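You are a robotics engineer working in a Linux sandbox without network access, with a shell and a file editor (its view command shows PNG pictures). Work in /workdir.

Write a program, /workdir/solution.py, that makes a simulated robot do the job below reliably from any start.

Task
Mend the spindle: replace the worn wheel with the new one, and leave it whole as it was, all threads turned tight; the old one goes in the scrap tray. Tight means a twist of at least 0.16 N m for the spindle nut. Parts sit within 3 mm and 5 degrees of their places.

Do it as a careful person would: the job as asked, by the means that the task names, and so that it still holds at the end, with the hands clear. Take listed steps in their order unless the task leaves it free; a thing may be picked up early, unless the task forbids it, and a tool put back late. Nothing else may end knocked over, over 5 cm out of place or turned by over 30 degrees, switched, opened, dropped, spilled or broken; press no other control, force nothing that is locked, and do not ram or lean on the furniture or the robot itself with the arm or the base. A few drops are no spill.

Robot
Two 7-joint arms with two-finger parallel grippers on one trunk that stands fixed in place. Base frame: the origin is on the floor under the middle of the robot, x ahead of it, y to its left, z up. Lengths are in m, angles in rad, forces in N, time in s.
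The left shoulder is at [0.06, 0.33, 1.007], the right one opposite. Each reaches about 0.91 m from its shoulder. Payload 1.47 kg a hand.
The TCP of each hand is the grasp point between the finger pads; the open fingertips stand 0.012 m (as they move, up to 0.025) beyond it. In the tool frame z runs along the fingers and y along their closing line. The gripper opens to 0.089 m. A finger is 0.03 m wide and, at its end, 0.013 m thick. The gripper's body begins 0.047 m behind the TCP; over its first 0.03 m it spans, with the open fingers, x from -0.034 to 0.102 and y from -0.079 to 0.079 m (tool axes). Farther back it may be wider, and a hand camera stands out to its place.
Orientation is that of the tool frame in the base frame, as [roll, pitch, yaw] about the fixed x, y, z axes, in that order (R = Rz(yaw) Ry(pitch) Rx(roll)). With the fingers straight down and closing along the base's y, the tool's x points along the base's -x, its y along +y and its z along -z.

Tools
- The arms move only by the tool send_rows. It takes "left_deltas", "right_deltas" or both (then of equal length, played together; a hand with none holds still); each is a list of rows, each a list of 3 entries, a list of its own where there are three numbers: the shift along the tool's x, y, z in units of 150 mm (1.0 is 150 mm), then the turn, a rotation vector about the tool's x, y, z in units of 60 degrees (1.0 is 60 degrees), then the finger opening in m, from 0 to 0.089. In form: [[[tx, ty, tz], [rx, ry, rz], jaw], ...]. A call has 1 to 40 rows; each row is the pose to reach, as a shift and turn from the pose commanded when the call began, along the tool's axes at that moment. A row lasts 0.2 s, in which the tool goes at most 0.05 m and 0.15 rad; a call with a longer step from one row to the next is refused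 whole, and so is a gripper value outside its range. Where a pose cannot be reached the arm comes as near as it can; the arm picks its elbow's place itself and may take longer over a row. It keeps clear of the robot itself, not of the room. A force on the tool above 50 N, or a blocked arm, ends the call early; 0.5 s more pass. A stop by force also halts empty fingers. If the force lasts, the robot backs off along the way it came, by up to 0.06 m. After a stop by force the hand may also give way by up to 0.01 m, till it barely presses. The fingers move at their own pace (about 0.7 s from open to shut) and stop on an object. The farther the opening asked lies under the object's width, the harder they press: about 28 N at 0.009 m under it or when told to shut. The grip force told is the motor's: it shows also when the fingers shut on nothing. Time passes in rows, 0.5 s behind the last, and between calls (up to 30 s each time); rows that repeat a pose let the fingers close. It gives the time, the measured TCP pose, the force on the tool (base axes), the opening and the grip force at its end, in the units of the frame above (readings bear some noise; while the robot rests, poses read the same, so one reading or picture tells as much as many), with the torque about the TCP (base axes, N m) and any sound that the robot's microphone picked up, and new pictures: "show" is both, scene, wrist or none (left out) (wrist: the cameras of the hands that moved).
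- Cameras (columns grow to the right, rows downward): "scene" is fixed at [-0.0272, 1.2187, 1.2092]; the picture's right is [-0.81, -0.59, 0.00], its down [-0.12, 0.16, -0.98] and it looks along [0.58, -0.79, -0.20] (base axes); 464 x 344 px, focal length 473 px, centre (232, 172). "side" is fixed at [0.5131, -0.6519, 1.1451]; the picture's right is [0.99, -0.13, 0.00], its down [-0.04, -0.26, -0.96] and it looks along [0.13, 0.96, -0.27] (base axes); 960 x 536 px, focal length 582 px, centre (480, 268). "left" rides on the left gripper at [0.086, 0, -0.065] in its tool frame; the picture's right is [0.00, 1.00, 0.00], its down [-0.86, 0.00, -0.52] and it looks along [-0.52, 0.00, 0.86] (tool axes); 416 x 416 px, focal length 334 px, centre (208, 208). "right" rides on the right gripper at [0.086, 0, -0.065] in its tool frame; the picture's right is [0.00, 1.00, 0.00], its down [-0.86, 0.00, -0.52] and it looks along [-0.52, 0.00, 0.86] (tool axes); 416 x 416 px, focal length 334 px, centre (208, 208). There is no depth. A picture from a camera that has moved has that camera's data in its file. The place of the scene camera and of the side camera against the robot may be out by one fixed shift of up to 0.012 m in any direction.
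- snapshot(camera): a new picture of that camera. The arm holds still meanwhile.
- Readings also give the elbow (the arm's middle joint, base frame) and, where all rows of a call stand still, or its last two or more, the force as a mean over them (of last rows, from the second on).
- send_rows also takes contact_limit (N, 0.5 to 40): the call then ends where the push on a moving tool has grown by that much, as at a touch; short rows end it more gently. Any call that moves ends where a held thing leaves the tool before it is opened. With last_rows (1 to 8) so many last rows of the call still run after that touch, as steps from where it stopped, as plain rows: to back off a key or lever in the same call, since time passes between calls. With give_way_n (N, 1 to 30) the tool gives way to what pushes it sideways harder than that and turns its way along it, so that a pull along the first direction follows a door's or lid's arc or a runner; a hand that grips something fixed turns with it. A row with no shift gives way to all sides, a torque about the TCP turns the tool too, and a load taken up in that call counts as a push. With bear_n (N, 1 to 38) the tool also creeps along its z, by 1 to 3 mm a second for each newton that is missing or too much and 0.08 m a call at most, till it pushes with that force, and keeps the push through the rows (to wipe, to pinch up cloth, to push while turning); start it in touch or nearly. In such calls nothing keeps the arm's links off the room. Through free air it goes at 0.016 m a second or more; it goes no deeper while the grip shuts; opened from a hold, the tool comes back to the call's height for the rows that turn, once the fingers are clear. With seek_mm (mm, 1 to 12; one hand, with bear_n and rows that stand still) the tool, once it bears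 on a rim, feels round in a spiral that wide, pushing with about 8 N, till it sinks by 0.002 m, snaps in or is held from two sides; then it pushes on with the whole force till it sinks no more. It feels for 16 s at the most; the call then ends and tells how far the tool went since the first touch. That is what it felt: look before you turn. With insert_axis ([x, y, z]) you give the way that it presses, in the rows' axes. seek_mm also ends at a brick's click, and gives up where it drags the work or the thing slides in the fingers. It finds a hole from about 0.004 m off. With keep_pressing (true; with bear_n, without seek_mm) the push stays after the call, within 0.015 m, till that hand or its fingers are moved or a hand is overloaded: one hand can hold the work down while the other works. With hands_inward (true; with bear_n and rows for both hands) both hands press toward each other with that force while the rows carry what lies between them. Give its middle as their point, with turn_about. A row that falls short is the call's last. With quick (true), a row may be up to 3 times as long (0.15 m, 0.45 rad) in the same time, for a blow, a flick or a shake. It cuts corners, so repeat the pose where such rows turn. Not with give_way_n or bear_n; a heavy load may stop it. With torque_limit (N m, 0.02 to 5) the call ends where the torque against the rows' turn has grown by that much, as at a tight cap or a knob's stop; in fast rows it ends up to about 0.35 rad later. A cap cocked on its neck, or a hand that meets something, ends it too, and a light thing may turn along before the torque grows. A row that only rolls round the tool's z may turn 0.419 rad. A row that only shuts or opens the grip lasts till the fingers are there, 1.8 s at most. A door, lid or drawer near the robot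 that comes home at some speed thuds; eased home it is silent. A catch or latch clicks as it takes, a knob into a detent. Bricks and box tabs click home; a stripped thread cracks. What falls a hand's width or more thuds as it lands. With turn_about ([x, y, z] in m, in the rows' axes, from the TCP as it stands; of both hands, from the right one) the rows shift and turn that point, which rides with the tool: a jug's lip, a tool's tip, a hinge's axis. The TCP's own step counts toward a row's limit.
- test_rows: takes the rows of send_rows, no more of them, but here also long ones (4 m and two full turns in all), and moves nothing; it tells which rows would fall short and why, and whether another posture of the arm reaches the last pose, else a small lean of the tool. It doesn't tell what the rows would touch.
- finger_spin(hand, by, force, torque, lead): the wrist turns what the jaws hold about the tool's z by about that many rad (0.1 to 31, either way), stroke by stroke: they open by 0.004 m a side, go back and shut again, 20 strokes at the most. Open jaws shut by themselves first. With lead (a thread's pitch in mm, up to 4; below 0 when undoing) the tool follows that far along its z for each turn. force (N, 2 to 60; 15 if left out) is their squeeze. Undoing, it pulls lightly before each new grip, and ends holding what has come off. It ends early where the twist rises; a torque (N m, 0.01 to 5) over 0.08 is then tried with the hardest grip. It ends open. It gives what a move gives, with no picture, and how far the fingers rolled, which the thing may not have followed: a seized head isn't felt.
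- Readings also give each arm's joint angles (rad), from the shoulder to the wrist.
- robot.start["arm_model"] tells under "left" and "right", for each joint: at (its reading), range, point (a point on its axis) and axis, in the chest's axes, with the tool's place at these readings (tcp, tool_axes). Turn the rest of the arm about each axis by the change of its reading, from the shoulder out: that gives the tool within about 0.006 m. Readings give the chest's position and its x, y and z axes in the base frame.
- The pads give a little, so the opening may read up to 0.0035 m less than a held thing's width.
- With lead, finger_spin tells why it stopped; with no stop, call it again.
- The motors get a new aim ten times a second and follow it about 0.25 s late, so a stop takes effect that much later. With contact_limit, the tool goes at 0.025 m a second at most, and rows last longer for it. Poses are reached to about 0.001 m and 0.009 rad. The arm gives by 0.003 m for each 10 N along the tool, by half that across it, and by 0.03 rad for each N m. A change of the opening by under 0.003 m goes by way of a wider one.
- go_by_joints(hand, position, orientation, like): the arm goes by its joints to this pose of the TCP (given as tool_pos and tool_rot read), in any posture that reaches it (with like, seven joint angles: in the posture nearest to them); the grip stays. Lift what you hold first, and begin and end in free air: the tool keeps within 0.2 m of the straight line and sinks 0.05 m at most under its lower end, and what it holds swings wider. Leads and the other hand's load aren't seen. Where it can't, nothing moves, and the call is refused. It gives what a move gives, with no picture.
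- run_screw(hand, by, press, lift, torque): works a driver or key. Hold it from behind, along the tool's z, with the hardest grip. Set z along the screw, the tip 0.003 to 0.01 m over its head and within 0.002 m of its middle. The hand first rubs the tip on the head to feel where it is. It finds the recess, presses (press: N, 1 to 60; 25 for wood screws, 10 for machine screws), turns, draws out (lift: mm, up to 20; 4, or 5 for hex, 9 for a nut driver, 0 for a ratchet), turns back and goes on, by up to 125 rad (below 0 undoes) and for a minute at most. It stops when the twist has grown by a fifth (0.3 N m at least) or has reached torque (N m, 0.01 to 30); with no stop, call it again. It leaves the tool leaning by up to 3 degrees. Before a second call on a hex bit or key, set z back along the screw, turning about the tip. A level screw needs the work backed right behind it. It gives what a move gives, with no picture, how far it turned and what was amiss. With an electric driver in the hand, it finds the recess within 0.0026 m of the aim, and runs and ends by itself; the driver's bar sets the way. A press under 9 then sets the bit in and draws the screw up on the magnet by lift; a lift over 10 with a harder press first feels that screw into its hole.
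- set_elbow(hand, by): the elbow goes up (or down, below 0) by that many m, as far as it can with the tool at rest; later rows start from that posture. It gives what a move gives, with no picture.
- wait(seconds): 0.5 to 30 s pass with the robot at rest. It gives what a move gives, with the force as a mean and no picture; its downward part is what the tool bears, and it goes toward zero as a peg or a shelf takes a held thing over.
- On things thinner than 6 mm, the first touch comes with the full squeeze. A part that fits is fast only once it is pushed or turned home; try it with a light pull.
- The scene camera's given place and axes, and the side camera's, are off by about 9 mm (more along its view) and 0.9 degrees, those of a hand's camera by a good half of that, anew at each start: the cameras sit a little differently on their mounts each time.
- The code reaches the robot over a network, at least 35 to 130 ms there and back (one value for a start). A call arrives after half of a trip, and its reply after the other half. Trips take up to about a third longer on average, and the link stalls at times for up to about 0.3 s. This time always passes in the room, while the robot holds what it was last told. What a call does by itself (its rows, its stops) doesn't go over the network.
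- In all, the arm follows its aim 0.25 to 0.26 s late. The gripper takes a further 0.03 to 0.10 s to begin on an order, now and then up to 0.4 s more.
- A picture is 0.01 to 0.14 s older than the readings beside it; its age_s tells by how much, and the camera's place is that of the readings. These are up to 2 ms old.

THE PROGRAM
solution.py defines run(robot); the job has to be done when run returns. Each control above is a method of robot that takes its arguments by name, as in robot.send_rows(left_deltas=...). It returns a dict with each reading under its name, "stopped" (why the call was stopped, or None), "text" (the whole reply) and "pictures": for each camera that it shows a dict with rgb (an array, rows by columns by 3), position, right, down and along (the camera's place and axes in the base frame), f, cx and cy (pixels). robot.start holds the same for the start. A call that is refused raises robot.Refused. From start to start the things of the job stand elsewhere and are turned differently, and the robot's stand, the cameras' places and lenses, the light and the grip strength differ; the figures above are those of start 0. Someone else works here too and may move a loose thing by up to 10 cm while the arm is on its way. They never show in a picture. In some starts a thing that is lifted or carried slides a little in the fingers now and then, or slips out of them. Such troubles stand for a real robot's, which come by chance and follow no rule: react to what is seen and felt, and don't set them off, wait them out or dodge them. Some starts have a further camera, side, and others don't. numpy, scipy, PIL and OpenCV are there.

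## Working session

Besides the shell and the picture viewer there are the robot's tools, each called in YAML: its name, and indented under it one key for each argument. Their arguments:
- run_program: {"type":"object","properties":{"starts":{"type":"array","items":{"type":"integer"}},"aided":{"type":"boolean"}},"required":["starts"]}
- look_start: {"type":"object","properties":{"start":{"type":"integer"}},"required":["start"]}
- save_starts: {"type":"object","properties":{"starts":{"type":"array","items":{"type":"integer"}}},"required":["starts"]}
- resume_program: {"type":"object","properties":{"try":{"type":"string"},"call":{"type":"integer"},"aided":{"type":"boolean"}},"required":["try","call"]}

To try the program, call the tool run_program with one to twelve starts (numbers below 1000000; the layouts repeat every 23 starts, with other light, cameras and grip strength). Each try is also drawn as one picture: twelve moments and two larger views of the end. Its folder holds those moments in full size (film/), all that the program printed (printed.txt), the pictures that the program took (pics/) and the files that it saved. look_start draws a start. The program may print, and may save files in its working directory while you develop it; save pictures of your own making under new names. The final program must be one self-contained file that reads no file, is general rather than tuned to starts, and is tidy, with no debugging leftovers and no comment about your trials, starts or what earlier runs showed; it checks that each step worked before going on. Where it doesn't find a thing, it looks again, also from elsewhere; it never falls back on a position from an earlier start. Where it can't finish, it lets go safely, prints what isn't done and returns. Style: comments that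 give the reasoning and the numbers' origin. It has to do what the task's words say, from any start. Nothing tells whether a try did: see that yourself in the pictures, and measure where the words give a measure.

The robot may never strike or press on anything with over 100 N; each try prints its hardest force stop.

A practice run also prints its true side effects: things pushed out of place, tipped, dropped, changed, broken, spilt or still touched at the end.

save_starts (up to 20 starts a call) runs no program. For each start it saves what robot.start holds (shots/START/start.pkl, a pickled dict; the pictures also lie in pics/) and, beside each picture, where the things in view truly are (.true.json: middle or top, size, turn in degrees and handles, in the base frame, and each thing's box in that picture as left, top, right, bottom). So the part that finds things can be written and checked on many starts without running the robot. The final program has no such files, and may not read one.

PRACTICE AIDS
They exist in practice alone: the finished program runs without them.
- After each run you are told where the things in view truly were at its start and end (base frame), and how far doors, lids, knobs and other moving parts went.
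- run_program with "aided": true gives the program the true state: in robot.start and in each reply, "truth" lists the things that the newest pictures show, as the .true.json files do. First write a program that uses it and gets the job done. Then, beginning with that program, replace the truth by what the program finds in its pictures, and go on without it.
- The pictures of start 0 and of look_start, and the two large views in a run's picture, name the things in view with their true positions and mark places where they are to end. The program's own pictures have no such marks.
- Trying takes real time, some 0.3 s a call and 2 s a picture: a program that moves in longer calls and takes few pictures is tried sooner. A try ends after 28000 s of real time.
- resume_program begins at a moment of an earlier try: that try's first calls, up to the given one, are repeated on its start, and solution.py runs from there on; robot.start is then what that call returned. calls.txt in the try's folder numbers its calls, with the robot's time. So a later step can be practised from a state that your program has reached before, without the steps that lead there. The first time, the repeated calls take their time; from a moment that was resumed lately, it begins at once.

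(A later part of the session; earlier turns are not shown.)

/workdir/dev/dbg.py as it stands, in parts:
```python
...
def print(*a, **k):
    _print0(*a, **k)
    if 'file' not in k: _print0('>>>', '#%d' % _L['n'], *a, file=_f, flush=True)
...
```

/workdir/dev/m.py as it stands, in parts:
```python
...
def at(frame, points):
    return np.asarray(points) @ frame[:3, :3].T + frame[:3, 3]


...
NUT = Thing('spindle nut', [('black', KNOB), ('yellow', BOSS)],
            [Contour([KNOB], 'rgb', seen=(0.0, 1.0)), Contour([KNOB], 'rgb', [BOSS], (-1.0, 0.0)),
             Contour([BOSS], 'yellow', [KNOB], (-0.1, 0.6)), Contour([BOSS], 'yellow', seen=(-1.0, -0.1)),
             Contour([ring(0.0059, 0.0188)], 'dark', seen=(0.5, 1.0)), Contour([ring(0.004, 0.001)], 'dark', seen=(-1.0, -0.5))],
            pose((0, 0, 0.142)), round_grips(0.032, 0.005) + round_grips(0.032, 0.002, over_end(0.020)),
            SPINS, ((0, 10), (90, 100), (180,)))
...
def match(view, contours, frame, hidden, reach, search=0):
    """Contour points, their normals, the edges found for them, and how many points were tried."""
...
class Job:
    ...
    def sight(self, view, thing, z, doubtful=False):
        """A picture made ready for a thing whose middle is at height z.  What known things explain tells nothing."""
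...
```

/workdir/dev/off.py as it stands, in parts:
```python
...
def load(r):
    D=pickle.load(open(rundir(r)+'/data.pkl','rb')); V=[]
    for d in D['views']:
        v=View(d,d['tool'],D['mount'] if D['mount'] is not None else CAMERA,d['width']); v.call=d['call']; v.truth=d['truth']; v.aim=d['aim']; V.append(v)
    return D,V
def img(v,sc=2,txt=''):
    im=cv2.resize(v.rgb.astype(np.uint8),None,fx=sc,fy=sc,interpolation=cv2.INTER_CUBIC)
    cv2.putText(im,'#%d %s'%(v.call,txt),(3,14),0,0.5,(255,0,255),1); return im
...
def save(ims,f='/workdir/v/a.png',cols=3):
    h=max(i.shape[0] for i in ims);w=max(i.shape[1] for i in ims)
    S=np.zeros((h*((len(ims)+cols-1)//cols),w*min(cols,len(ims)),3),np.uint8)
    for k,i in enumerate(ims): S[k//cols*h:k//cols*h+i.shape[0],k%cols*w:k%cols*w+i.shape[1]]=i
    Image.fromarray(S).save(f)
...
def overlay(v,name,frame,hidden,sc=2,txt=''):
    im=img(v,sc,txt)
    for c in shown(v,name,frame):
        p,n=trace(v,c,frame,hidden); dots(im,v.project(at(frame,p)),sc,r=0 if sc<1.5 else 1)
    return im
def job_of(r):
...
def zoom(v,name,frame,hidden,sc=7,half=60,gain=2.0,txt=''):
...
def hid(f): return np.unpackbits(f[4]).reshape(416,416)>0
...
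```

run_program:
  starts: [4,8,9,12,41,42,43,44,45,46,47,51]
  aided: true

```text
start 4: the program ran to its end; ended at 909 s after 442 calls; force stops 0; side effects: none; picture: runs/024_start4/film.png
truly, at the start (base frame, m): backing flange middle [0.705, 0.2, 0.82], turned -90.0 degrees; sanding drum middle [0.705, 0.2, 0.834], turned -90.0 degrees; spacer middle [0.705, 0.2, 0.849], turned -90.0 degrees; new wheel middle [0.624, 0.365, 0.748], turned 7.0 degrees; clamp flange middle [0.705, 0.2, 0.876], turned -90.0 degrees; spindle nut middle [0.705, 0.2, 0.892], turned -90.0 degrees; dust hood middle [0.718, 0.2, 0.909], turned -90.0 degrees; worn wheel middle [0.705, 0.2, 0.863], turned -90.0 degrees; scrap top [0.645, -0.1, 0.744], turned -90.0 degrees; scrap tray middle [0.645, -0.1, 0.755], turned -90.0 degrees
truly, at the end (base frame, m): backing flange middle [0.705, 0.2, 0.82], turned -90.0 degrees; sanding drum middle [0.705, 0.2, 0.834], turned -90.0 degrees; spacer middle [0.705, 0.2, 0.849], turned -90.0 degrees; new wheel middle [0.705, 0.2, 0.863], turned 6.0 degrees; clamp flange middle [0.705, 0.2, 0.876], turned -118.0 degrees; spindle nut middle [0.705, 0.2, 0.892], turned -65.0 degrees; dust hood middle [0.718, 0.2, 0.909], turned -90.0 degrees; worn wheel middle [0.646, -0.1, 0.752], turned -134.0 degrees; scrap top [0.645, -0.1, 0.744], turned -90.0 degrees
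Trying again: there is no free spot for the dust hood.
Trying again: there is no free spot for the dust hood.
Trying again: the dust hood slipped out of the fingers.
Trying again: the spindle nut slipped out of the fingers.

start 8: the program ran to its end; ended at 1022 s after 488 calls; force stops 0; side effects: none; picture: runs/024_start8/film.png
truly, at the start (base frame, m): backing flange middle [0.705, 0.2, 0.82], turned -90.0 degrees; sanding drum middle [0.705, 0.2, 0.834], turned -90.0 degrees; spacer middle [0.705, 0.2, 0.849], turned -90.0 degrees; new wheel middle [0.766, 0.427, 0.748], turned -118.0 degrees; clamp flange middle [0.705, 0.2, 0.876], turned -90.0 degrees; spindle nut middle [0.705, 0.2, 0.892], turned -90.0 degrees; dust hood middle [0.718, 0.2, 0.909], turned -90.0 degrees; worn wheel middle [0.705, 0.2, 0.863], turned -90.0 degrees; scrap top [0.645, -0.1, 0.744], turned -90.0 degrees
truly, at the end (base frame, m): backing flange middle [0.705, 0.2, 0.82], turned -90.0 degrees; sanding drum middle [0.705, 0.2, 0.834], turned -90.0 degrees; spacer middle [0.705, 0.2, 0.849], turned -91.0 degrees; new wheel middle [0.705, 0.2, 0.863], turned -116.0 degrees; clamp flange middle [0.705, 0.2, 0.876], turned -126.0 degrees; spindle nut middle [0.705, 0.2, 0.892], turned 156.0 degrees; dust hood middle [0.595, 0.074, 0.785], turned 21.0 degrees; worn wheel middle [0.645, -0.101, 0.752], turned -135.0 degrees; scrap top [0.645, -0.1, 0.744], turned -90.0 degrees; leaflet middle [1.031, 0.311, 0.873], turned -104.0 degrees; scrap tray middle [0.645, -0.1, 0.755], turned -90.0 degrees
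Trying again: the dust hood slipped out of the fingers.
Setting it down for a new grip: the grip on the clamp flange does not serve where it is to go.
Setting it down for a new grip: the grip on the clamp flange does not serve where it is to go.
Trying again: the clamp flange slipped out of the fingers.
Setting it down for a new grip: the clamp flange cannot be made out in the fingers.
Trying again: the clamp flange did not come down where it should.
Setting it down for a new grip: the clamp flange cannot be made out in the fingers.
Trying again: the clamp flange did not come down where it should.
Setting it down for a new grip: the clamp flange cannot be made out in the fingers.
Trying again: the clamp flange slipped out of the fingers.
Trying again: the spindle nut slipped out of the fingers.
Stopped: 0.102 is not a number from 0 to 0.089.
Not done: put on the dust hood.
       ~~~~~^^^^^^^^^^^^^^^
  File "solution.py", line 1532, in run
    job.withdraw()
    ~~~~~~~~~~~~^^
  File "solution.py", line 1573, in w
    out = fn(self, *a, **k)
  File "solution.py", line 1518, in withdraw
    self.arm.move(self.over(self.arm.aim))
    ~~~~~~~~~~~~~^^^^^^^^^^^^^^^^^^^^^^^^^
  File "solution.py", line 720, in move
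    self.reply = self.robot.send_rows(**{f'{self.hand}_deltas': rows + rows[-1:] * rest}, **options)
                 ~~~~~~~~~~~~~~~~~~~~^^^^^^^^^^^^^^^^^^^^^^^^^^^^^^^^^^^^^^^^^^^^^^^^^^^^^^^^^^^^^^^
  File "solution.py", line 1546, in call
    try: rep = getattr(s.r, k)(**kw)
               ~~~~~~~~~~~~~~~^^^^^^
    return self._answer()
           ~~~~~~~~~~~~^^
Refused: 0.102 is not a number from 0 to 0.089

start 9: the program ran to its end; ended at 680 s after 265 calls; force stops 0; side effects: none; picture: runs/024_start9/film.png
truly, at the start (base frame, m): backing flange middle [0.705, 0.2, 0.82], turned -90.0 degrees; sanding drum middle [0.705, 0.2, 0.834], turned -90.0 degrees; spacer middle [0.705, 0.2, 0.849], turned -90.0 degrees; new wheel middle [0.697, 0.379, 0.748], turned 87.0 degrees; clamp flange middle [0.705, 0.2, 0.876], turned -90.0 degrees; spindle nut middle [0.705, 0.2, 0.892], turned -90.0 degrees; dust hood middle [0.718, 0.2, 0.909], turned -90.0 degrees; worn wheel middle [0.705, 0.2, 0.863], turned -90.0 degrees; scrap top [0.645, -0.1, 0.744], turned -90.0 degrees
truly, at the end (base frame, m): backing flange middle [0.705, 0.2, 0.82], turned -90.0 degrees; sanding drum middle [0.705, 0.2, 0.834], turned -90.0 degrees; spacer middle [0.705, 0.2, 0.849], turned -90.0 degrees; new wheel middle [0.705, 0.2, 0.863], turned 88.0 degrees; clamp flange middle [0.705, 0.2, 0.876], turned -82.0 degrees; spindle nut middle [0.705, 0.2, 0.892], turned -91.0 degrees; dust hood middle [0.718, 0.2, 0.909], turned -90.0 degrees; worn wheel middle [0.646, -0.1, 0.752], turned -126.0 degrees; scrap top [0.645, -0.1, 0.744], turned -90.0 degrees

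start 12: the program ran to its end; ended at 924 s after 415 calls; force stops 0; side effects: none; picture: runs/024_start12/film.png
truly, at the start (base frame, m): backing flange middle [0.705, 0.25, 0.82], turned -90.0 degrees; sanding drum middle [0.705, 0.25, 0.834], turned -90.0 degrees; new wheel middle [0.698, 0.395, 0.748], turned -24.0 degrees; clamp flange middle [0.705, 0.25, 0.876], turned -90.0 degrees; spindle nut middle [0.705, 0.25, 0.892], turned -90.0 degrees; dust hood middle [0.718, 0.25, 0.909], turned -90.0 degrees; worn wheel middle [0.705, 0.25, 0.863], turned -90.0 degrees; scrap top [0.645, -0.05, 0.744], turned -90.0 degrees
truly, at the end (base frame, m): backing flange middle [0.705, 0.25, 0.82], turned -90.0 degrees; sanding drum middle [0.705, 0.25, 0.834], turned -90.0 degrees; new wheel middle [0.705, 0.25, 0.863], turned -56.0 degrees; clamp flange middle [0.705, 0.25, 0.876], turned 62.0 degrees; spindle nut middle [0.705, 0.25, 0.892], turned 55.0 degrees; dust hood middle [0.718, 0.25, 0.909], turned -90.0 degrees; worn wheel middle [0.644, -0.051, 0.752], turned -84.0 degrees; scrap top [0.645, -0.05, 0.744], turned -90.0 degrees
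Trying again: the spindle nut slipped out of the fingers.
Trying again: the clamp flange slipped out of the fingers.
Trying again: the worn wheel slipped out of the fingers.
Setting it down for a new grip: the grip on the spindle nut does not serve where it is to go.
Trying again: the spindle nut slipped out of the fingers.
Setting it down for a new grip: the grip on the spindle nut does not serve where it is to go.
Trying again: the spindle nut slipped out of the fingers.

start 41: the program ran to its end; ended at 714 s after 296 calls; force stops 0; side effects: none; picture: runs/024_start41/film.png
truly, at the start (base frame, m): backing flange middle [0.705, 0.2, 0.82], turned -90.0 degrees; sanding drum middle [0.705, 0.2, 0.834], turned -90.0 degrees; spacer middle [0.705, 0.2, 0.849], turned -90.0 degrees; new wheel middle [0.732, 0.376, 0.748], turned 71.0 degrees; clamp flange middle [0.705, 0.2, 0.876], turned -90.0 degrees; spindle nut middle [0.705, 0.2, 0.892], turned -90.0 degrees; dust hood middle [0.718, 0.2, 0.909], turned -90.0 degrees; worn wheel middle [0.705, 0.2, 0.863], turned -90.0 degrees; scrap top [0.645, -0.1, 0.744], turned -90.0 degrees
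truly, at the end (base frame, m): backing flange middle [0.705, 0.2, 0.82], turned -90.0 degrees; sanding drum middle [0.705, 0.2, 0.834], turned -90.0 degrees; spacer middle [0.705, 0.2, 0.849], turned -90.0 degrees; new wheel middle [0.705, 0.2, 0.863], turned 71.0 degrees; clamp flange middle [0.705, 0.2, 0.876], turned -91.0 degrees; spindle nut middle [0.705, 0.2, 0.892], turned -97.0 degrees; dust hood middle [0.718, 0.2, 0.909], turned -90.0 degrees; worn wheel middle [0.645, -0.1, 0.752], turned -133.0 degrees; scrap top [0.645, -0.1, 0.744], turned -90.0 degrees
Trying again: the clamp flange slipped out of the fingers.

start 42: the program ran to its end; ended at 706 s after 268 calls; force stops 0; side effects: none; picture: runs/024_start42/film.png
truly, at the start (base frame, m): backing flange middle [0.705, 0.2, 0.82], turned -90.0 degrees; sanding drum middle [0.705, 0.2, 0.834], turned -90.0 degrees; spacer middle [0.705, 0.2, 0.849], turned -90.0 degrees; new wheel middle [0.597, 0.427, 0.748], turned 162.0 degrees; clamp flange middle [0.705, 0.2, 0.876], turned -90.0 degrees; spindle nut middle [0.705, 0.2, 0.892], turned -90.0 degrees; dust hood middle [0.718, 0.2, 0.909], turned -90.0 degrees; worn wheel middle [0.705, 0.2, 0.863], turned -90.0 degrees; scrap top [0.645, -0.1, 0.744], turned -90.0 degrees
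truly, at the end (base frame, m): backing flange middle [0.705, 0.2, 0.82], turned -90.0 degrees; sanding drum middle [0.705, 0.2, 0.834], turned -90.0 degrees; spacer middle [0.705, 0.2, 0.849], turned -90.0 degrees; new wheel middle [0.705, 0.2, 0.863], turned 159.0 degrees; clamp flange middle [0.705, 0.2, 0.876], turned -92.0 degrees; spindle nut middle [0.705, 0.2, 0.892], turned -105.0 degrees; dust hood middle [0.718, 0.2, 0.909], turned -90.0 degrees; worn wheel middle [0.647, -0.1, 0.752], turned -125.0 degrees; scrap top [0.645, -0.1, 0.744], turned -90.0 degrees

start 43: the program ran to its end; ended at 876 s after 483 calls; force stops 0; side effects: none; picture: runs/024_start43/film.png
truly, at the start (base frame, m): backing flange middle [0.705, 0.2, 0.82], turned -90.0 degrees; sanding drum middle [0.705, 0.2, 0.834], turned -90.0 degrees; spacer middle [0.705, 0.2, 0.849], turned -90.0 degrees; new wheel middle [0.657, 0.435, 0.748], turned -27.0 degrees; clamp flange middle [0.705, 0.2, 0.876], turned -90.0 degrees; spindle nut middle [0.705, 0.2, 0.892], turned -90.0 degrees; dust hood middle [0.718, 0.2, 0.909], turned -90.0 degrees; worn wheel middle [0.705, 0.2, 0.863], turned -90.0 degrees; scrap top [0.645, -0.1, 0.744], turned -90.0 degrees
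truly, at the end (base frame, m): backing flange middle [0.705, 0.2, 0.82], turned -90.0 degrees; sanding drum middle [0.705, 0.2, 0.834], turned -90.0 degrees; spacer middle [0.705, 0.2, 0.849], turned -90.0 degrees; new wheel middle [0.705, 0.2, 0.863], turned -25.0 degrees; clamp flange middle [0.705, 0.2, 0.876], turned -99.0 degrees; spindle nut middle [0.708, 0.429, 0.754], turned -142.0 degrees; dust hood middle [0.639, 0.58, 0.755], turned -26.0 degrees; worn wheel middle [0.645, -0.099, 0.752], turned -130.0 degrees; scrap top [0.646, -0.101, 0.744], turned -90.0 degrees
Trying again: the spindle nut slipped out of the fingers.
Setting it down for a new grip: the grip on the spindle nut does not serve where it is to go.
Trying again: the spindle nut did not come down where it should.
Setting it down for a new grip: the grip on the spindle nut does not serve where it is to go.
Trying again: the spindle nut slipped out of the fingers.
Stopped: the spindle nut could not be brought to the spindle.
Not done: put on the spindle nut; tighten the spindle nut; put on the dust hood.

start 44: the program ran to its end; ended at 654 s after 258 calls; force stops 0; side effects: none; picture: runs/024_start44/film.png
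truly, at the start (base frame, m): backing flange middle [0.705, 0.2, 0.82], turned -90.0 degrees; sanding drum middle [0.705, 0.2, 0.834], turned -90.0 degrees; new wheel middle [0.57, 0.269, 0.748], turned -81.0 degrees; clamp flange middle [0.705, 0.2, 0.876], turned -90.0 degrees; spindle nut middle [0.705, 0.2, 0.892], turned -90.0 degrees; dust hood middle [0.718, 0.2, 0.909], turned -90.0 degrees; worn wheel middle [0.705, 0.2, 0.863], turned -90.0 degrees; scrap top [0.645, -0.1, 0.744], turned -90.0 degrees
truly, at the end (base frame, m): backing flange middle [0.705, 0.2, 0.82], turned -90.0 degrees; sanding drum middle [0.705, 0.2, 0.834], turned -90.0 degrees; new wheel middle [0.705, 0.2, 0.863], turned -83.0 degrees; clamp flange middle [0.705, 0.2, 0.876], turned -143.0 degrees; spindle nut middle [0.705, 0.2, 0.892], turned -86.0 degrees; dust hood middle [0.718, 0.2, 0.909], turned -90.0 degrees; worn wheel middle [0.646, -0.101, 0.752], turned -126.0 degrees; scrap top [0.645, -0.1, 0.744], turned -90.0 degrees

start 45: the program ran to its end; ended at 692 s after 265 calls; force stops 0; side effects: none; picture: runs/024_start45/film.png
truly, at the start (base frame, m): backing flange middle [0.705, 0.25, 0.82], turned -90.0 degrees; sanding drum middle [0.705, 0.25, 0.834], turned -90.0 degrees; spacer middle [0.705, 0.25, 0.849], turned -90.0 degrees; new wheel middle [0.657, 0.113, 0.748], turned -159.0 degrees; clamp flange middle [0.705, 0.25, 0.876], turned -90.0 degrees; spindle nut middle [0.705, 0.25, 0.892], turned -90.0 degrees; dust hood middle [0.718, 0.25, 0.909], turned -90.0 degrees; worn wheel middle [0.705, 0.25, 0.863], turned -90.0 degrees; scrap top [0.645, -0.05, 0.744], turned -90.0 degrees
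truly, at the end (base frame, m): backing flange middle [0.705, 0.25, 0.82], turned -90.0 degrees; sanding drum middle [0.705, 0.25, 0.834], turned -90.0 degrees; spacer middle [0.705, 0.25, 0.849], turned -90.0 degrees; new wheel middle [0.705, 0.25, 0.863], turned 164.0 degrees; clamp flange middle [0.705, 0.25, 0.876], turned -92.0 degrees; spindle nut middle [0.705, 0.25, 0.892], turned -36.0 degrees; dust hood middle [0.718, 0.25, 0.909], turned -90.0 degrees; worn wheel middle [0.646, -0.049, 0.752], turned -90.0 degrees; scrap top [0.645, -0.05, 0.744], turned -90.0 degrees

start 46: the program ran to its end; ended at 682 s after 271 calls; force stops 0; side effects: none; picture: runs/024_start46/film.png
truly, at the start (base frame, m): backing flange middle [0.705, 0.25, 0.82], turned -90.0 degrees; sanding drum middle [0.705, 0.25, 0.834], turned -90.0 degrees; spacer middle [0.705, 0.25, 0.849], turned -90.0 degrees; new wheel middle [0.629, 0.422, 0.748], turned 120.0 degrees; clamp flange middle [0.705, 0.25, 0.876], turned -90.0 degrees; spindle nut middle [0.705, 0.25, 0.892], turned -90.0 degrees; dust hood middle [0.718, 0.25, 0.909], turned -90.0 degrees; worn wheel middle [0.705, 0.25, 0.863], turned -90.0 degrees; scrap top [0.645, -0.05, 0.744], turned -90.0 degrees
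truly, at the end (base frame, m): backing flange middle [0.705, 0.25, 0.82], turned -90.0 degrees; sanding drum middle [0.705, 0.25, 0.834], turned -90.0 degrees; spacer middle [0.705, 0.25, 0.849], turned -90.0 degrees; new wheel middle [0.705, 0.25, 0.863], turned 148.0 degrees; clamp flange middle [0.705, 0.25, 0.876], turned -106.0 degrees; spindle nut middle [0.705, 0.25, 0.892], turned -90.0 degrees; dust hood middle [0.718, 0.25, 0.909], turned -90.0 degrees; worn wheel middle [0.647, -0.05, 0.752], turned -90.0 degrees; scrap top [0.645, -0.05, 0.744], turned -90.0 degrees

start 47: the program ran to its end; ended at 723 s after 292 calls; force stops 0; side effects: none; picture: runs/024_start47/film.png
truly, at the start (base frame, m): backing flange middle [0.705, 0.2, 0.82], turned -90.0 degrees; sanding drum middle [0.705, 0.2, 0.834], turned -90.0 degrees; spacer middle [0.705, 0.2, 0.849], turned -90.0 degrees; new wheel middle [0.62, 0.335, 0.748], turned -51.0 degrees; clamp flange middle [0.705, 0.2, 0.876], turned -90.0 degrees; spindle nut middle [0.705, 0.2, 0.892], turned -90.0 degrees; dust hood middle [0.718, 0.2, 0.909], turned -90.0 degrees; worn wheel middle [0.705, 0.2, 0.863], turned -90.0 degrees; scrap top [0.645, -0.1, 0.744], turned -90.0 degrees
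truly, at the end (base frame, m): backing flange middle [0.705, 0.2, 0.82], turned -90.0 degrees; sanding drum middle [0.705, 0.2, 0.834], turned -90.0 degrees; spacer middle [0.705, 0.2, 0.849], turned -90.0 degrees; new wheel middle [0.705, 0.2, 0.863], turned -36.0 degrees; clamp flange middle [0.705, 0.2, 0.876], turned -51.0 degrees; spindle nut middle [0.705, 0.2, 0.892], turned -91.0 degrees; dust hood middle [0.718, 0.2, 0.909], turned -90.0 degrees; worn wheel middle [0.645, -0.1, 0.752], turned -130.0 degrees; scrap top [0.645, -0.1, 0.744], turned -90.0 degrees
Trying again: the new wheel slipped out of the fingers.

start 51: the program ran to its end; ended at 666 s after 258 calls; force stops 0; side effects: none; picture: runs/024_start51/film.png
truly, at the start (base frame, m): backing flange middle [0.711, -0.286, 0.82], turned -135.0 degrees; sanding drum middle [0.711, -0.286, 0.834], turned -135.0 degrees; new wheel middle [0.863, -0.062, 0.748], turned 102.0 degrees; clamp flange middle [0.711, -0.286, 0.876], turned -135.0 degrees; spindle nut middle [0.711, -0.286, 0.892], turned -135.0 degrees; dust hood middle [0.72, -0.295, 0.909], turned -135.0 degrees; worn wheel middle [0.711, -0.286, 0.863], turned -135.0 degrees; scrap top [0.456, -0.456, 0.744], turned -135.0 degrees; scrap tray middle [0.456, -0.456, 0.755], turned -135.0 degrees
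truly, at the end (base frame, m): backing flange middle [0.711, -0.286, 0.82], turned -135.0 degrees; sanding drum middle [0.711, -0.286, 0.834], turned -135.0 degrees; new wheel middle [0.711, -0.286, 0.863], turned 43.0 degrees; clamp flange middle [0.711, -0.286, 0.876], turned -139.0 degrees; spindle nut middle [0.711, -0.286, 0.892], turned 46.0 degrees; dust hood middle [0.72, -0.295, 0.909], turned -135.0 degrees; worn wheel middle [0.455, -0.456, 0.752], turned -178.0 degrees; scrap top [0.456, -0.456, 0.744], turned -135.0 degrees
```

```bash
cd /workdir && cat > dev/sh.sh <<'E'
# usage: sh.sh RUN fromcall tocall [width]
awk -v a=$2 -v b=$3 '{ if (match($0,/#[0-9]+/)) n=substr($0,RSTART+1,RLENGTH-1)+0; if (n>=a && n<=b) print }' /workdir/runs/$1/log.txt | sed -e 's/stopped in row \([0-9]*\) ([a-z]* hand)/row\1/; s/send_rows {}//; s/ age 0//; s/  */ /g; s/spindle nut/nut/g; s/clamp flange/flange/g; s/dust hood/hood/g; s/array//; s/hand out of reach, approached as far as the arm can/OOR/; s/(1 is at the shoulder)//' | cut -c1-${4:-190}
E
bash dev/sh.sh 024_start43 215 483 | head -90
```

```text
 #225 recognise nut True 4 [0.95, 0.71, 0.7, 0.74] (([-38.3, 197.1, 11.5]), 'err [ 1.3 -0. -0.5] true [0.666, 0.397, 0.75] tilt 180/179.0', 'bench')
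#225 take_up ['nut', 'spindle']
 grip ('yaw 2 lean 50', 'w', 0.032, 'cost 0.9')
 #230 recognise nut True 1 [1.0] (([-38.3, 198. , 11.7]), 'err [ 1.3 0.9 -0.2] true [0.666, 0.397, 0.75] tilt 180/179.0', 'bench')
#234 put_on_shaft []
>>> #234 Setting it down for a new grip: the grip on the nut does not serve where it is to go.
#234 put_on_bench []
 bare True [-21.1 136.1 19.1]
 #244 hold nut True [0.82, 0.82, 0.82] [-2.4 0.4 13.7] rot [-164. -0.4 -73.8] err [ 0.5 1.6 -1.8] true [0.691, 0.344, 0.786] tilt 100/101.6
 #246 [0.6795, 0.3273, 0.78] 0.0307 [0.1, 0.5, 0.5] ['row2: touch']
>>> #246 Trying again: the nut did not come down where it should.
#248 put_on_shaft []
>>> #248 Setting it down for a new grip: the grip on the nut does not serve where it is to go.
#248 put_on_bench []
 bare True [-21.1 136.1 19.1]
 #255 [0.6792, 0.3285, 0.7983] 0.0 [-0.3, 0.0, 0.5] ['heard: thud']
>>> #255 Trying again: the nut slipped out of the fingers.
 #256 [0.6789, 0.3285, 0.7982] 0.0 [-0.1, 0.8, 0.4] ['row1: the held thing left the tool; the commanded pose is now the measured one']
#258 search ['nut']
 #279 recognise nut True 4 [1.0, 0.6, 0.57] (([ 3.2, 228.8, 15.9]), 'err [ 0.9 -0.1 0.4] true [0.708, 0.429, 0.754] tilt 45/45.3', 'bench')
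 #299 recognise nut True 4 [0.96, 0.96, 0.69, 0.94] (([ 3.5, 229.1, 15.4]), 'err [ 1.2 0.2 -0.1] true [0.708, 0.429, 0.754] tilt 45/44.1', 'bench')
#299 take_up ['nut', 'spindle']
 grip ('yaw 56 lean 4 camdown', 'w', 0.032, 'cost 0.7')
 colours wrong nut 0.37 0.44
 #304 recognise nut False 1 [0.83] err [-708. -429. -744.] true [0.708, 0.429, 0.754] tilt 45/0.0
#304 search ['nut']
 #325 recognise nut True 4 [0.96, 0.97] (([ 3.1, 228.7, 15.2]), 'err [ 0.8 -0.2 -0.3] true [0.708, 0.429, 0.754] tilt 45/44.3', 'bench')
#325 take_up ['nut', 'spindle']
 grip ('yaw 57 lean 4 camdown', 'w', 0.032, 'cost 0.7')
 colours wrong nut 0.35 0.42
 #330 recognise nut False 1 [0.83] err [-708. -429. -744.] true [0.708, 0.429, 0.754] tilt 45/0.0
#330 search ['nut']
 #351 recognise nut True 4 [0.97, 0.83, 0.68] (([ 3.6, 228.6, 14.5]), 'err [ 1.3 -0.3 -1. ] true [0.708, 0.429, 0.754] tilt 45/45.6', 'bench')
#351 take_up ['nut', 'spindle']
 grip ('yaw 60 lean 6 camdown', 'w', 0.032, 'cost 0.7')
 colours wrong nut 0.21 0.47
 #356 recognise nut False 1 [0.82] err [-708. -429. -744.] true [0.708, 0.429, 0.754] tilt 45/0.0
#356 search ['nut']
 #377 recognise nut True 4 [0.96, 0.61] (([ 3.6, 228.5, 14.3]), 'err [ 1.3 -0.4 -1.2] true [0.708, 0.429, 0.754] tilt 45/44.7', 'bench')
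#377 take_up ['nut', 'spindle']
 grip ('yaw 60 lean 5 camdown', 'w', 0.032, 'cost 0.7')
 colours wrong nut 0.26 0.49
 #382 recognise nut False 1 [0.83] err [-708. -429. -744.] true [0.708, 0.429, 0.754] tilt 45/0.0
#382 search ['nut']
 #403 recognise nut True 4 [0.96, 0.76] (([ 3.2, 228.9, 15.2]), 'err [ 0.8 -0. -0.3] true [0.708, 0.429, 0.754] tilt 45/44.6', 'bench')
#403 take_up ['nut', 'spindle']
 grip ('yaw 63 lean 5 camdown', 'w', 0.032, 'cost 0.7')
 colours wrong nut 0.31 0.37
 #408 recognise nut False 1 [0.85] err [-708. -429. -744.] true [0.708, 0.429, 0.754] tilt 45/0.0
#408 search ['nut']
 #429 recognise nut True 4 [0.99, 0.71] (([ 3.6, 228.5, 15.6]), 'err [ 1.3 -0.4 0.1] true [0.708, 0.429, 0.754] tilt 45/44.0', 'bench')
#429 take_up ['nut', 'spindle']
 grip ('yaw 59 lean 4 camdown', 'w', 0.032, 'cost 0.7')
 colours wrong nut 0.35 0.37
 #434 recognise nut False 1 [0.85] err [-708. -429. -744.] true [0.708, 0.429, 0.754] tilt 45/0.0
#434 search ['nut']
 #455 recognise nut True 4 [0.96] (([ 3.5, 228.6, 15.5]), 'err [ 1.2 -0.3 0. ] true [0.708, 0.429, 0.754] tilt 45/45.6', 'bench')
#455 take_up ['nut', 'spindle']
 grip ('yaw 58 lean 6 camdown', 'w', 0.032, 'cost 0.7')
 colours wrong nut 0.25 0.48
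 #460 recognise nut False 1 [0.82] err [-708. -429. -744.] true [0.708, 0.429, 0.754] tilt 45/0.0
#460 search ['nut']
 #481 recognise nut True 4 [0.98, 0.7] (([ 3.3, 228.7, 15.1]), 'err [ 1. -0.2 -0.4] true [0.708, 0.429, 0.754] tilt 45/45.7', 'bench')
>>> #481 Stopped: the nut could not be brought to the spindle.
>>> #481 Not done: put on the nut; tighten the nut; put on the hood.
#481 withdraw []
calls 483 cpu 80
```

```bash
cd /workdir/dev && cat > t_a.py <<'E'
from off import *
j,D,V=job_of('024_start43')
ims=[]
for k,v in enumerate(V):
    if v.call in (244,304,356):
        f=max([f for f in D['fits'] if f[0]==k],key=lambda f:f[-1])
        ims+= [img(v,1), zoom(v,f[1],f[6],hid(f),4,52)]
        if v.call!=244:
            s=j.sight(v,NUT,at(f[6],NUT.centre)[2]); ims.append(np.uint8(np.dstack([s.evidence[0]*100+100,s.evidence[1]*100+100,s.hidden*200])))
        else: ims.append(img(V[k-1],1))
save(ims,cols=3)
for c in D['calls']:
    if 240<c[0]<257: print(c[0],c[1],c[2],c[3].get('left_tool_pos'),c[3].get('left_tool_rot'),c[3].get('left_force'),c[3].get('left_moment'),c[3].get('left_width'),c[3]['stopped'] if 'stopped' in c[3] else '')
E
OMP_NUM_THREADS=1 python3 t_a.py | cut -c1-230
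```

```text
241 go_by_joints {'hand': 'left', 'position': [0.6804263582407868, 0.32977285971408987, 0.9483430656399975], 'orientation': [-3.141592653589793, 0.5235987755982991, -2.1631115397596465], 'like': [0.000528048970237442, 0.3, 0.0, 1.
242 send_rows {} [0.6814, 0.33, 0.796] [-3.14, 0.523, -2.164] [-0.5, 0.6, -0.3] [-0.02, -0.02, 0.02] 0.0318 None
243 wait {'seconds': 0.5} [0.6815, 0.3298, 0.7963] [-3.14, 0.523, -2.164] [-0.3, -0.3, 0.6] [-0.01, -0.02, -0.03] 0.0318 None
244 snapshot {'camera': 'left'} None None None None None None
245 send_rows {} [0.6795, 0.3275, 0.78] [-3.14, 0.548, -2.154] [0.0, 0.9, 1.4] [0.04, 0.02, -0.01] 0.0307 None
246 send_rows {'contact_limit': 3} [0.6795, 0.3273, 0.78] [-3.139, 0.548, -2.155] [0.1, 0.5, 0.5] [0.0, 0.02, 0.03] 0.0307 stopped in row 2 (left hand): the force on the tool changed by as much as was asked; the commanded pose now
247 send_rows {} [0.6794, 0.3276, 0.9498] [-3.14, 0.549, -2.154] [-0.3, 0.0, 0.1] [-0.03, -0.01, 0.01] 0.0307 None
248 go_by_joints {'hand': 'left', 'position': [0.6795, 0.3273, 0.9483430656399975], 'orientation': [-3.139, 0.548, -2.155], 'like': [0.393, 0.375, -0.29, 1.742, -0.518, 0.855, -1.71]} [0.6797, 0.3274, 0.9483] [-3.141, 0.548, -2.15
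249 send_rows {} [0.6805, 0.3274, 0.9484] [-3.14, 0.549, -2.153] [0.1, 0.2, 0.5] [0.04, -0.03, 0.01] 0.0307 None
250 go_by_joints {'hand': 'left', 'position': [0.6798487237232437, 0.3281941185157067, 0.9483430656399975], 'orientation': [-3.1389847350379254, 0.5508310322135213, -2.157179571564117], 'like': [0.0030792138147563443, 0.3, 0.0, 1.
251 wait {'seconds': 0.5} [0.6804, 0.3275, 0.9485] [-3.14, 0.549, -2.153] [0.4, -0.2, -0.4] [0.02, -0.02, 0.02] 0.0307 None
252 snapshot {'camera': 'left'} None None None None None None
253 send_rows {} [0.6804, 0.3275, 0.9485] [-3.14, 0.549, -2.153] [0.3, 0.8, -0.5] [0.0, 0.01, 0.03] 0.0307 None
254 go_by_joints {'hand': 'left', 'position': [0.6798487237232437, 0.3281941185157067, 0.9483430656399975], 'orientation': [-3.1389847350379254, 0.5508310322135213, -2.157179571564117], 'like': [0.0030792138147563443, 0.3, 0.0, 1.
255 send_rows {} [0.6792, 0.3285, 0.7983] [3.141, 0.55, -2.153] [-0.3, 0.0, 0.5] [-0.02, -0.03, 0.01] 0.0 None
256 send_rows {} [0.6789, 0.3285, 0.7982] [-3.14, 0.548, -2.156] [-0.1, 0.8, 0.4] [0.0, 0.01, -0.01] 0.0 stopped in row 1 (left hand): the held thing left the tool; the commanded pose is now the measured one
```

View /workdir/v/a.png

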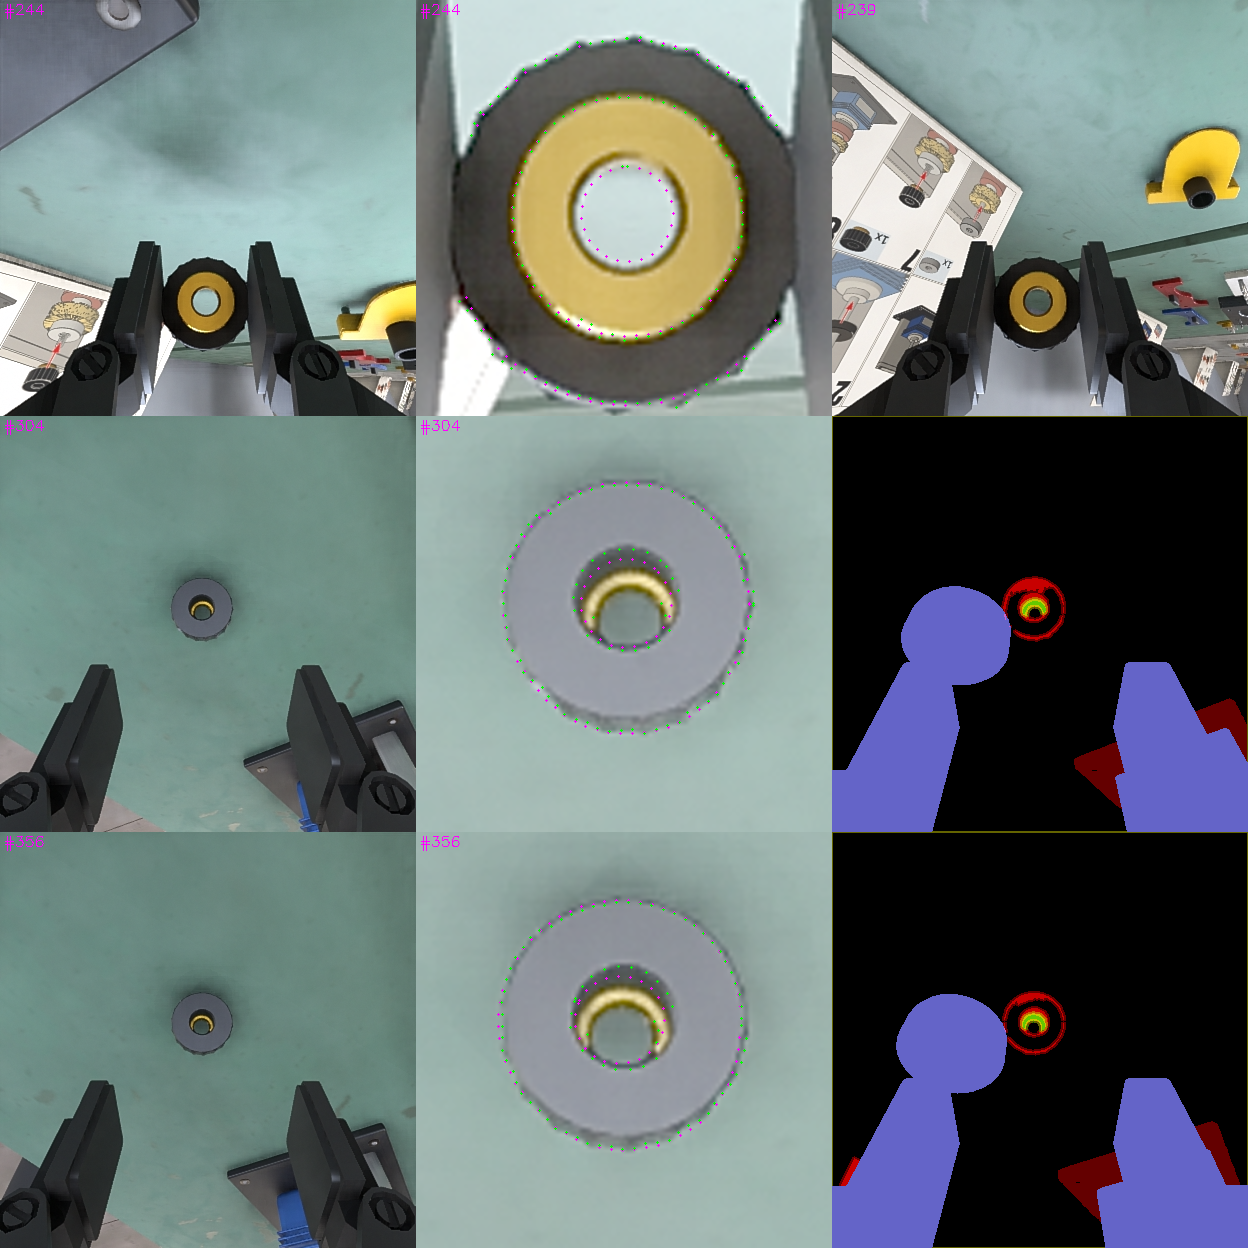

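```bash
cd /workdir && grep -n ">>>" runs/024_start8/log.txt | cut -c1-60 | head -20; bash dev/sh.sh 024_start8 205 372 170 | grep -v "^#[0-9]* put_on\|bare True" | head -80
```

```text
12:>>> #44 Trying again: the dust hood slipped out of the fi
66:>>> #219 Setting it down for a new grip: the grip on the 
78:>>> #251 Setting it down for a new grip: the grip on the 
90:>>> #279 Trying again: the clamp flange slipped out of th
98:>>> #318 Setting it down for a new grip: the clamp flange
103:>>> #330 Trying again: the clamp flange did not come dow
106:>>> #337 Setting it down for a new grip: the clamp flang
111:>>> #349 Trying again: the clamp flange did not come dow
114:>>> #356 Setting it down for a new grip: the clamp flang
117:>>> #359 Trying again: the clamp flange slipped out of t
136:>>> #417 Trying again: the spindle nut slipped out of th
160:>>> #487 Stopped: 0.102 is not a number from 0 to 0.089.
161:>>> #487 Not done: put on the dust hood.
164:>>> #488        ~~~~~^^^^^^^^^^^^^^^
 #209 spot flange True [1.0] err [ 0.9 -0.2 0.2] true [0.632, 0.41, 0.745] tilt 0/0.6
 #219 hold flange True [0.82, 0.46, 0.91] [ 1.3 0.1 22.3] rot [ 0.2 2.8 -0. ] err [2.6 0.2 2.8] true [0.704, 0.198, 0.92] tilt 1/2.9
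>>> #219 Setting it down for a new grip: the grip on the flange does not serve where it is to go.
 #229 hold flange True [0.84, 0.84, 0.85] [ 1.9 -0.1 21.5] rot [ 0.1 1.4 -0. ] err [2.7 5. 1.1] true [0.631, 0.404, 0.783] tilt 32/31.5
 #231 [0.6371, 0.4175, 0.7706] 0.0377 [0.2, 0.3, -1.5] ['row4: touch']
 #235 spot flange True [0.95] err [1.7 0.3 0.4] true [0.629, 0.405, 0.745] tilt 0/1.1
 lowered at tilt 30 yaw 60 lean 31 camdown
#235 take_up ['flange', 'spindle']
 grip ('yaw 0 lean 1', 'w', 0.038, 'cost 0.0')
 #241 spot flange True [1.0] err [ 0.9 -0.2 0.3] true [0.629, 0.405, 0.745] tilt 0/0.6
 #251 hold flange True [0.9, 0.83, 0.9] [ 3.2 0.1 24.3] rot [ 0. 2.3 -0.1] err [ 2.7 -0.2 1.9] true [0.706, 0.2, 0.919] tilt 1/2.2
>>> #251 Setting it down for a new grip: the grip on the flange does not serve where it is to go.
 #261 hold flange True [0.84, 0.84, 0.84] [ 1.8 -0. 25.4] rot [ 0.1 -0.6 -0.1] err [0.3 0.3 1.1] true [0.631, 0.407, 0.781] tilt 32/32.9
 #263 [0.6368, 0.4174, 0.772] 0.0369 [0.7, -0.5, -0.5] ['row4: touch']
 #267 spot flange True [0.98] err [0.3 0.4 0.3] true [0.632, 0.408, 0.745] tilt 0/0.9
 lowered at tilt 30 yaw 60 lean 29 camdown
#267 take_up ['flange', 'spindle']
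 grip ('yaw 1 lean 1', 'w', 0.038, 'cost 0.0')
 #273 spot flange True [1.0] err [ 0. -0.2 0.5] true [0.632, 0.408, 0.745] tilt 0/0.7
 #279 [0.6605, 0.3358, 0.9493] 0.0 [0.1, -2.1, 0.0] ['heard: thud', 'row4: the held thing left the tool; the commanded pose is now the measured one']
>>> #279 Trying again: the flange slipped out of the fingers.
#282 search ['flange']
 #302 recognise flange True 4 [1.0, 1.0] (([-45. , 115.6, 5.1]), 'err [-0.7 -1. 0.1] true [0.661, 0.316, 0.745] tilt 0/0.9', 'astray')
#302 take_up ['flange', 'spindle']
 grip ('yaw 63 lean 21 camdown', 'w', 0.038, 'cost 0.6')
 #307 spot flange True [0.96] err [1.3 0.5 0.5] true [0.661, 0.316, 0.745] tilt 0/0.6
 #318 hold flange False [0.27, 0.4, 0.28] [ 7.4 0. 28.9] rot [ -31.3 -0. -177.3] err [-3.8 -2.4 -2.8] true [0.71, 0.201, 0.922] tilt 54/0.1
>>> #318 Setting it down for a new grip: the flange cannot be made out in the fingers.
 #328 hold flange False [0.32, 0.33, 0.18] [ 7.4 0. 28.9] rot [ -31.3 -0. -177.3] err [ 2.9 -1. -3. ] true [0.633, 0.411, 0.779] tilt 54/0.2
 #330 [0.6377, 0.4113, 0.7803] 0.0379 [0.6, 0.2, 0.2] ['row3: touch']
>>> #330 Trying again: the flange did not come down where it should.
 #337 hold flange False [0.27, 0.42, 0.29] [ 7.4 0. 28.9] rot [ -31.3 -0. -177.3] err [-2.8 -1.7 -3. ] true [0.709, 0.201, 0.922] tilt 53/0.1
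>>> #337 Setting it down for a new grip: the flange cannot be made out in the fingers.
 #347 hold flange False [0.26, 0.33, 0.28] [ 7.4 0. 28.9] rot [ -31.3 -0. -177.3] err [ 2.1 -1.2 -2.5] true [0.629, 0.411, 0.776] tilt 53/0.1
 #349 [0.6351, 0.4085, 0.7789] 0.0367 [0.8, -0.4, -0.4] ['row2: touch']
>>> #349 Trying again: the flange did not come down where it should.
 #356 hold flange False [0.33, 0.36, 0.35] [ 7.4 0. 28.9] rot [ -31.3 -0. -177.3] err [-1.3 -2. 2.6] true [0.708, 0.201, 0.917] tilt 49/0.1
>>> #356 Setting it down for a new grip: the flange cannot be made out in the fingers.
 #359 [0.6555, 0.3509, 0.9496] 0.0001 [-1.2, 2.4, -1.9] ['heard: thud', 'row7: the held thing left the tool; the commanded pose is now the measured one']
>>> #359 Trying again: the flange slipped out of the fingers.
#362 search ['flange']
```

```bash
cd /workdir/dev && cat > t_a.py <<'E'
from off import *
D,V=load('024_start8')
ims=[]
for k,v in enumerate(V):
    if v.call in (219,307,318,328):
        f=max([f for f in D['fits'] if f[0]==k],key=lambda f:f[-1])
        ims+= [overlay(v,f[1],f[6],hid(f),1)]
save(ims,cols=4)
for c in D['calls']:
    if 307<c[0]<317: print(c[0],c[1],c[3].get('left_tool_pos'),c[3].get('left_tool_rot'),c[3].get('left_force'),c[3].get('left_width'),[(t['centre'],t['tilt']) for t in c[3].get('truth',[]) if 'clamp' in t['name']])
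E
OMP_NUM_THREADS=1 python3 t_a.py | cut -c1-230; cd ..; bash dev/sh.sh 024_start4 38 110 170 | head -50
```

```text
308 send_rows [0.6633, 0.3187, 0.7955] [3.139, 0.358, 1.08] [0.0, -0.7, 0.3] 0.0681 [([0.661, 0.316, 0.745], 0)]
309 send_rows [0.6632, 0.3193, 0.7718] [3.14, 0.36, 1.081] [-0.5, 0.6, 0.1] 0.0681 [([0.661, 0.316, 0.745], 0)]
310 send_rows [0.6632, 0.3193, 0.772] [3.14, 0.36, 1.081] [-0.9, -0.2, -0.4] 0.038 [([0.661, 0.315, 0.745], 0)]
311 send_rows [0.6635, 0.3198, 0.8193] [3.141, 0.357, 1.082] [0.6, 0.4, -0.7] 0.038 [([0.662, 0.316, 0.792], 0)]
312 send_rows [0.6637, 0.3163, 0.9505] [3.141, 0.359, 1.08] [0.4, 0.2, -1.1] 0.038 [([0.661, 0.312, 0.924], 0)]
313 send_rows [0.6642, 0.3204, 0.9489] [-3.139, -0.304, -0.018] [0.4, -0.2, -0.6] 0.038 [([0.676, 0.32, 0.925], 38)]
314 send_rows [0.7016, 0.1987, 0.9507] [-3.14, 0.354, -2.791] [1.8, 1.2, -0.9] 0.038 [([0.707, 0.201, 0.924], 0)]
315 go_by_joints [0.7028, 0.1973, 0.9495] [3.139, 0.352, -2.794] [0.1, 0.7, -1.0] 0.0379 [([0.709, 0.2, 0.927], 54)]
316 send_rows [0.7026, 0.1972, 0.9443] [3.139, 0.352, -2.794] [-0.4, 0.0, -1.3] 0.0379 [([0.71, 0.201, 0.922], 54)]
 #44 [0.7398, 0.2, 0.9924] 0.0279 [0.5, 0.5, -0.1] ['heard: pop']
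#44 put_on_bench []
 bare False [-31.3 335.1 24.5]
 bare False [-61.2 377.2 24.5]
 bare False [-67. 428.2 24.5]
 bare False [-82.4 329.3 24.5]
 bare False [ -99.2 -126.7 24.5]
 bare False [ 13.6 310.9 24.5]
 bare False [-10.1 383. 24.5]
 bare False [ 43.1 181.8 24.5]
 bare False [-29.2 335.8 29.5]
 bare False [-59. 377.9 29.5]
>>> #84 Trying again: there is no free spot for the hood.
#86 put_on_bench []
 bare False [-31.3 335.1 24.5]
 bare False [-61.2 377.2 24.5]
 bare False [-67. 428.2 24.5]
 bare False [-82.4 329.3 24.5]
 bare False [ -99.2 -126.7 24.5]
 bare False [ 13.6 310.9 24.5]
 bare False [-10.1 383. 24.5]
 bare False [ 43.1 181.8 24.5]
 bare False [-29.2 335.8 29.5]
 bare False [-59. 377.9 29.5]
```

View /workdir/v/a.png

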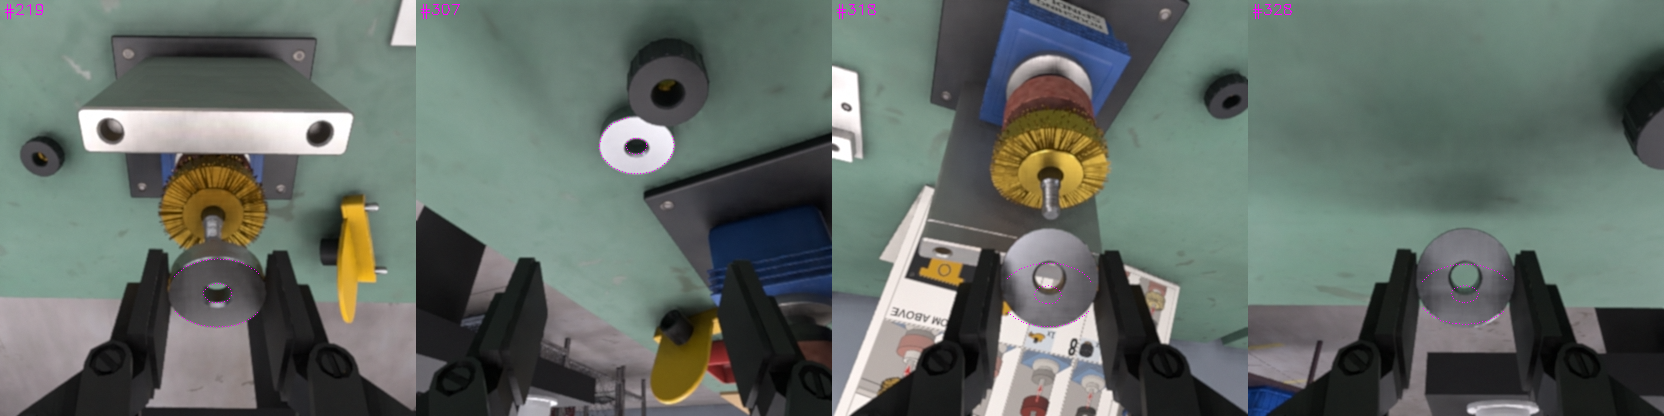

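```bash
cd /workdir/dev && cat > t_a.py <<'E'
from off import *
D,V=load('024_start4')
ims=[]
print([v.call for v in V][12:45])
for k,v in enumerate(V):
    if k in (12,13,16,30):
        ims+= [img(v,1)]
save(ims,cols=4)
for c in D['calls']:
    if 42<c[0]<50: print(c[0],c[1],c[3].get('left_tool_pos'),c[3].get('left_tool_rot'),c[3].get('left_force'),c[3].get('left_width'),[(t['centre'],t['tilt']) for t in c[3].get('truth',[]) if 'hood' in t['name']])
E
OMP_NUM_THREADS=1 python3 t_a.py | cut -c1-230; cd ..; bash dev/sh.sh 024_start4 126 200 170 | grep -v "bare F" | head -30
```

```text
[48, 53, 59, 87, 92, 98, 111, 116, 122, 136, 142, 148, 154, 164, 174, 179, 189, 199, 204, 214, 223, 242, 247, 257, 266]
43 send_rows [0.7402, 0.2017, 0.9394] [-3.141, -0.175, -1.045] [0.0, 0.0, 0.7] 0.0282 [([0.718, 0.2, 0.909], 0)]
44 send_rows [0.7397, 0.2001, 0.9907] [-3.141, -0.175, -1.045] [-0.3, 0.3, -1.4] 0.0282 [([0.718, 0.2, 0.959], 0)]
45 send_rows [0.6457, 0.5823, 0.9859] [-2.89, -0.308, 0.003] [0.1, -0.7, -1.4] 0.0282 [([0.641, 0.57, 0.949], 16)]
46 go_by_joints [0.6467, 0.584, 0.9847] [-2.89, -0.307, 0.015] [0.2, 0.0, -0.8] 0.0282 [([0.642, 0.572, 0.948], 16)]
47 wait [0.6466, 0.584, 0.9844] [-2.89, -0.307, 0.015] [0.8, 0.0, -1.0] 0.0282 [([0.642, 0.572, 0.947], 16)]
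48 snapshot None None None None [([0.642, 0.572, 0.947], 16)]
49 send_rows [0.6466, 0.584, 0.9844] [-2.89, -0.307, 0.015] [-1.2, -0.9, -0.9] 0.0282 [([0.642, 0.572, 0.947], 16)]
>>> #126 Trying again: there is no free spot for the hood.
#128 put_on_bench []
 #161 [0.6735, 0.5333, 0.985] 0.0 [-0.5, 0.4, 0.0] ['heard: thud', 'row6: the held thing left the tool; the commanded pose is now the measured one']
>>> #161 Trying again: the hood slipped out of the fingers.
 #162 [0.6735, 0.5333, 0.9849] 0.0 [0.9, 0.8, 0.3] ['row1: the held thing left the tool; the commanded pose is now the measured one']
#164 search ['hood']
 #184 recognise hood True 4 [0.91, 0.68, 0.22, 0.27, 0.2, 0.21] (([-146.7, 290.8, 15.4]), 'err [ 0.4 -0.6 0.5] true [0.557, 0.491, 0.755] tilt 17/17.1', 'bench')
```

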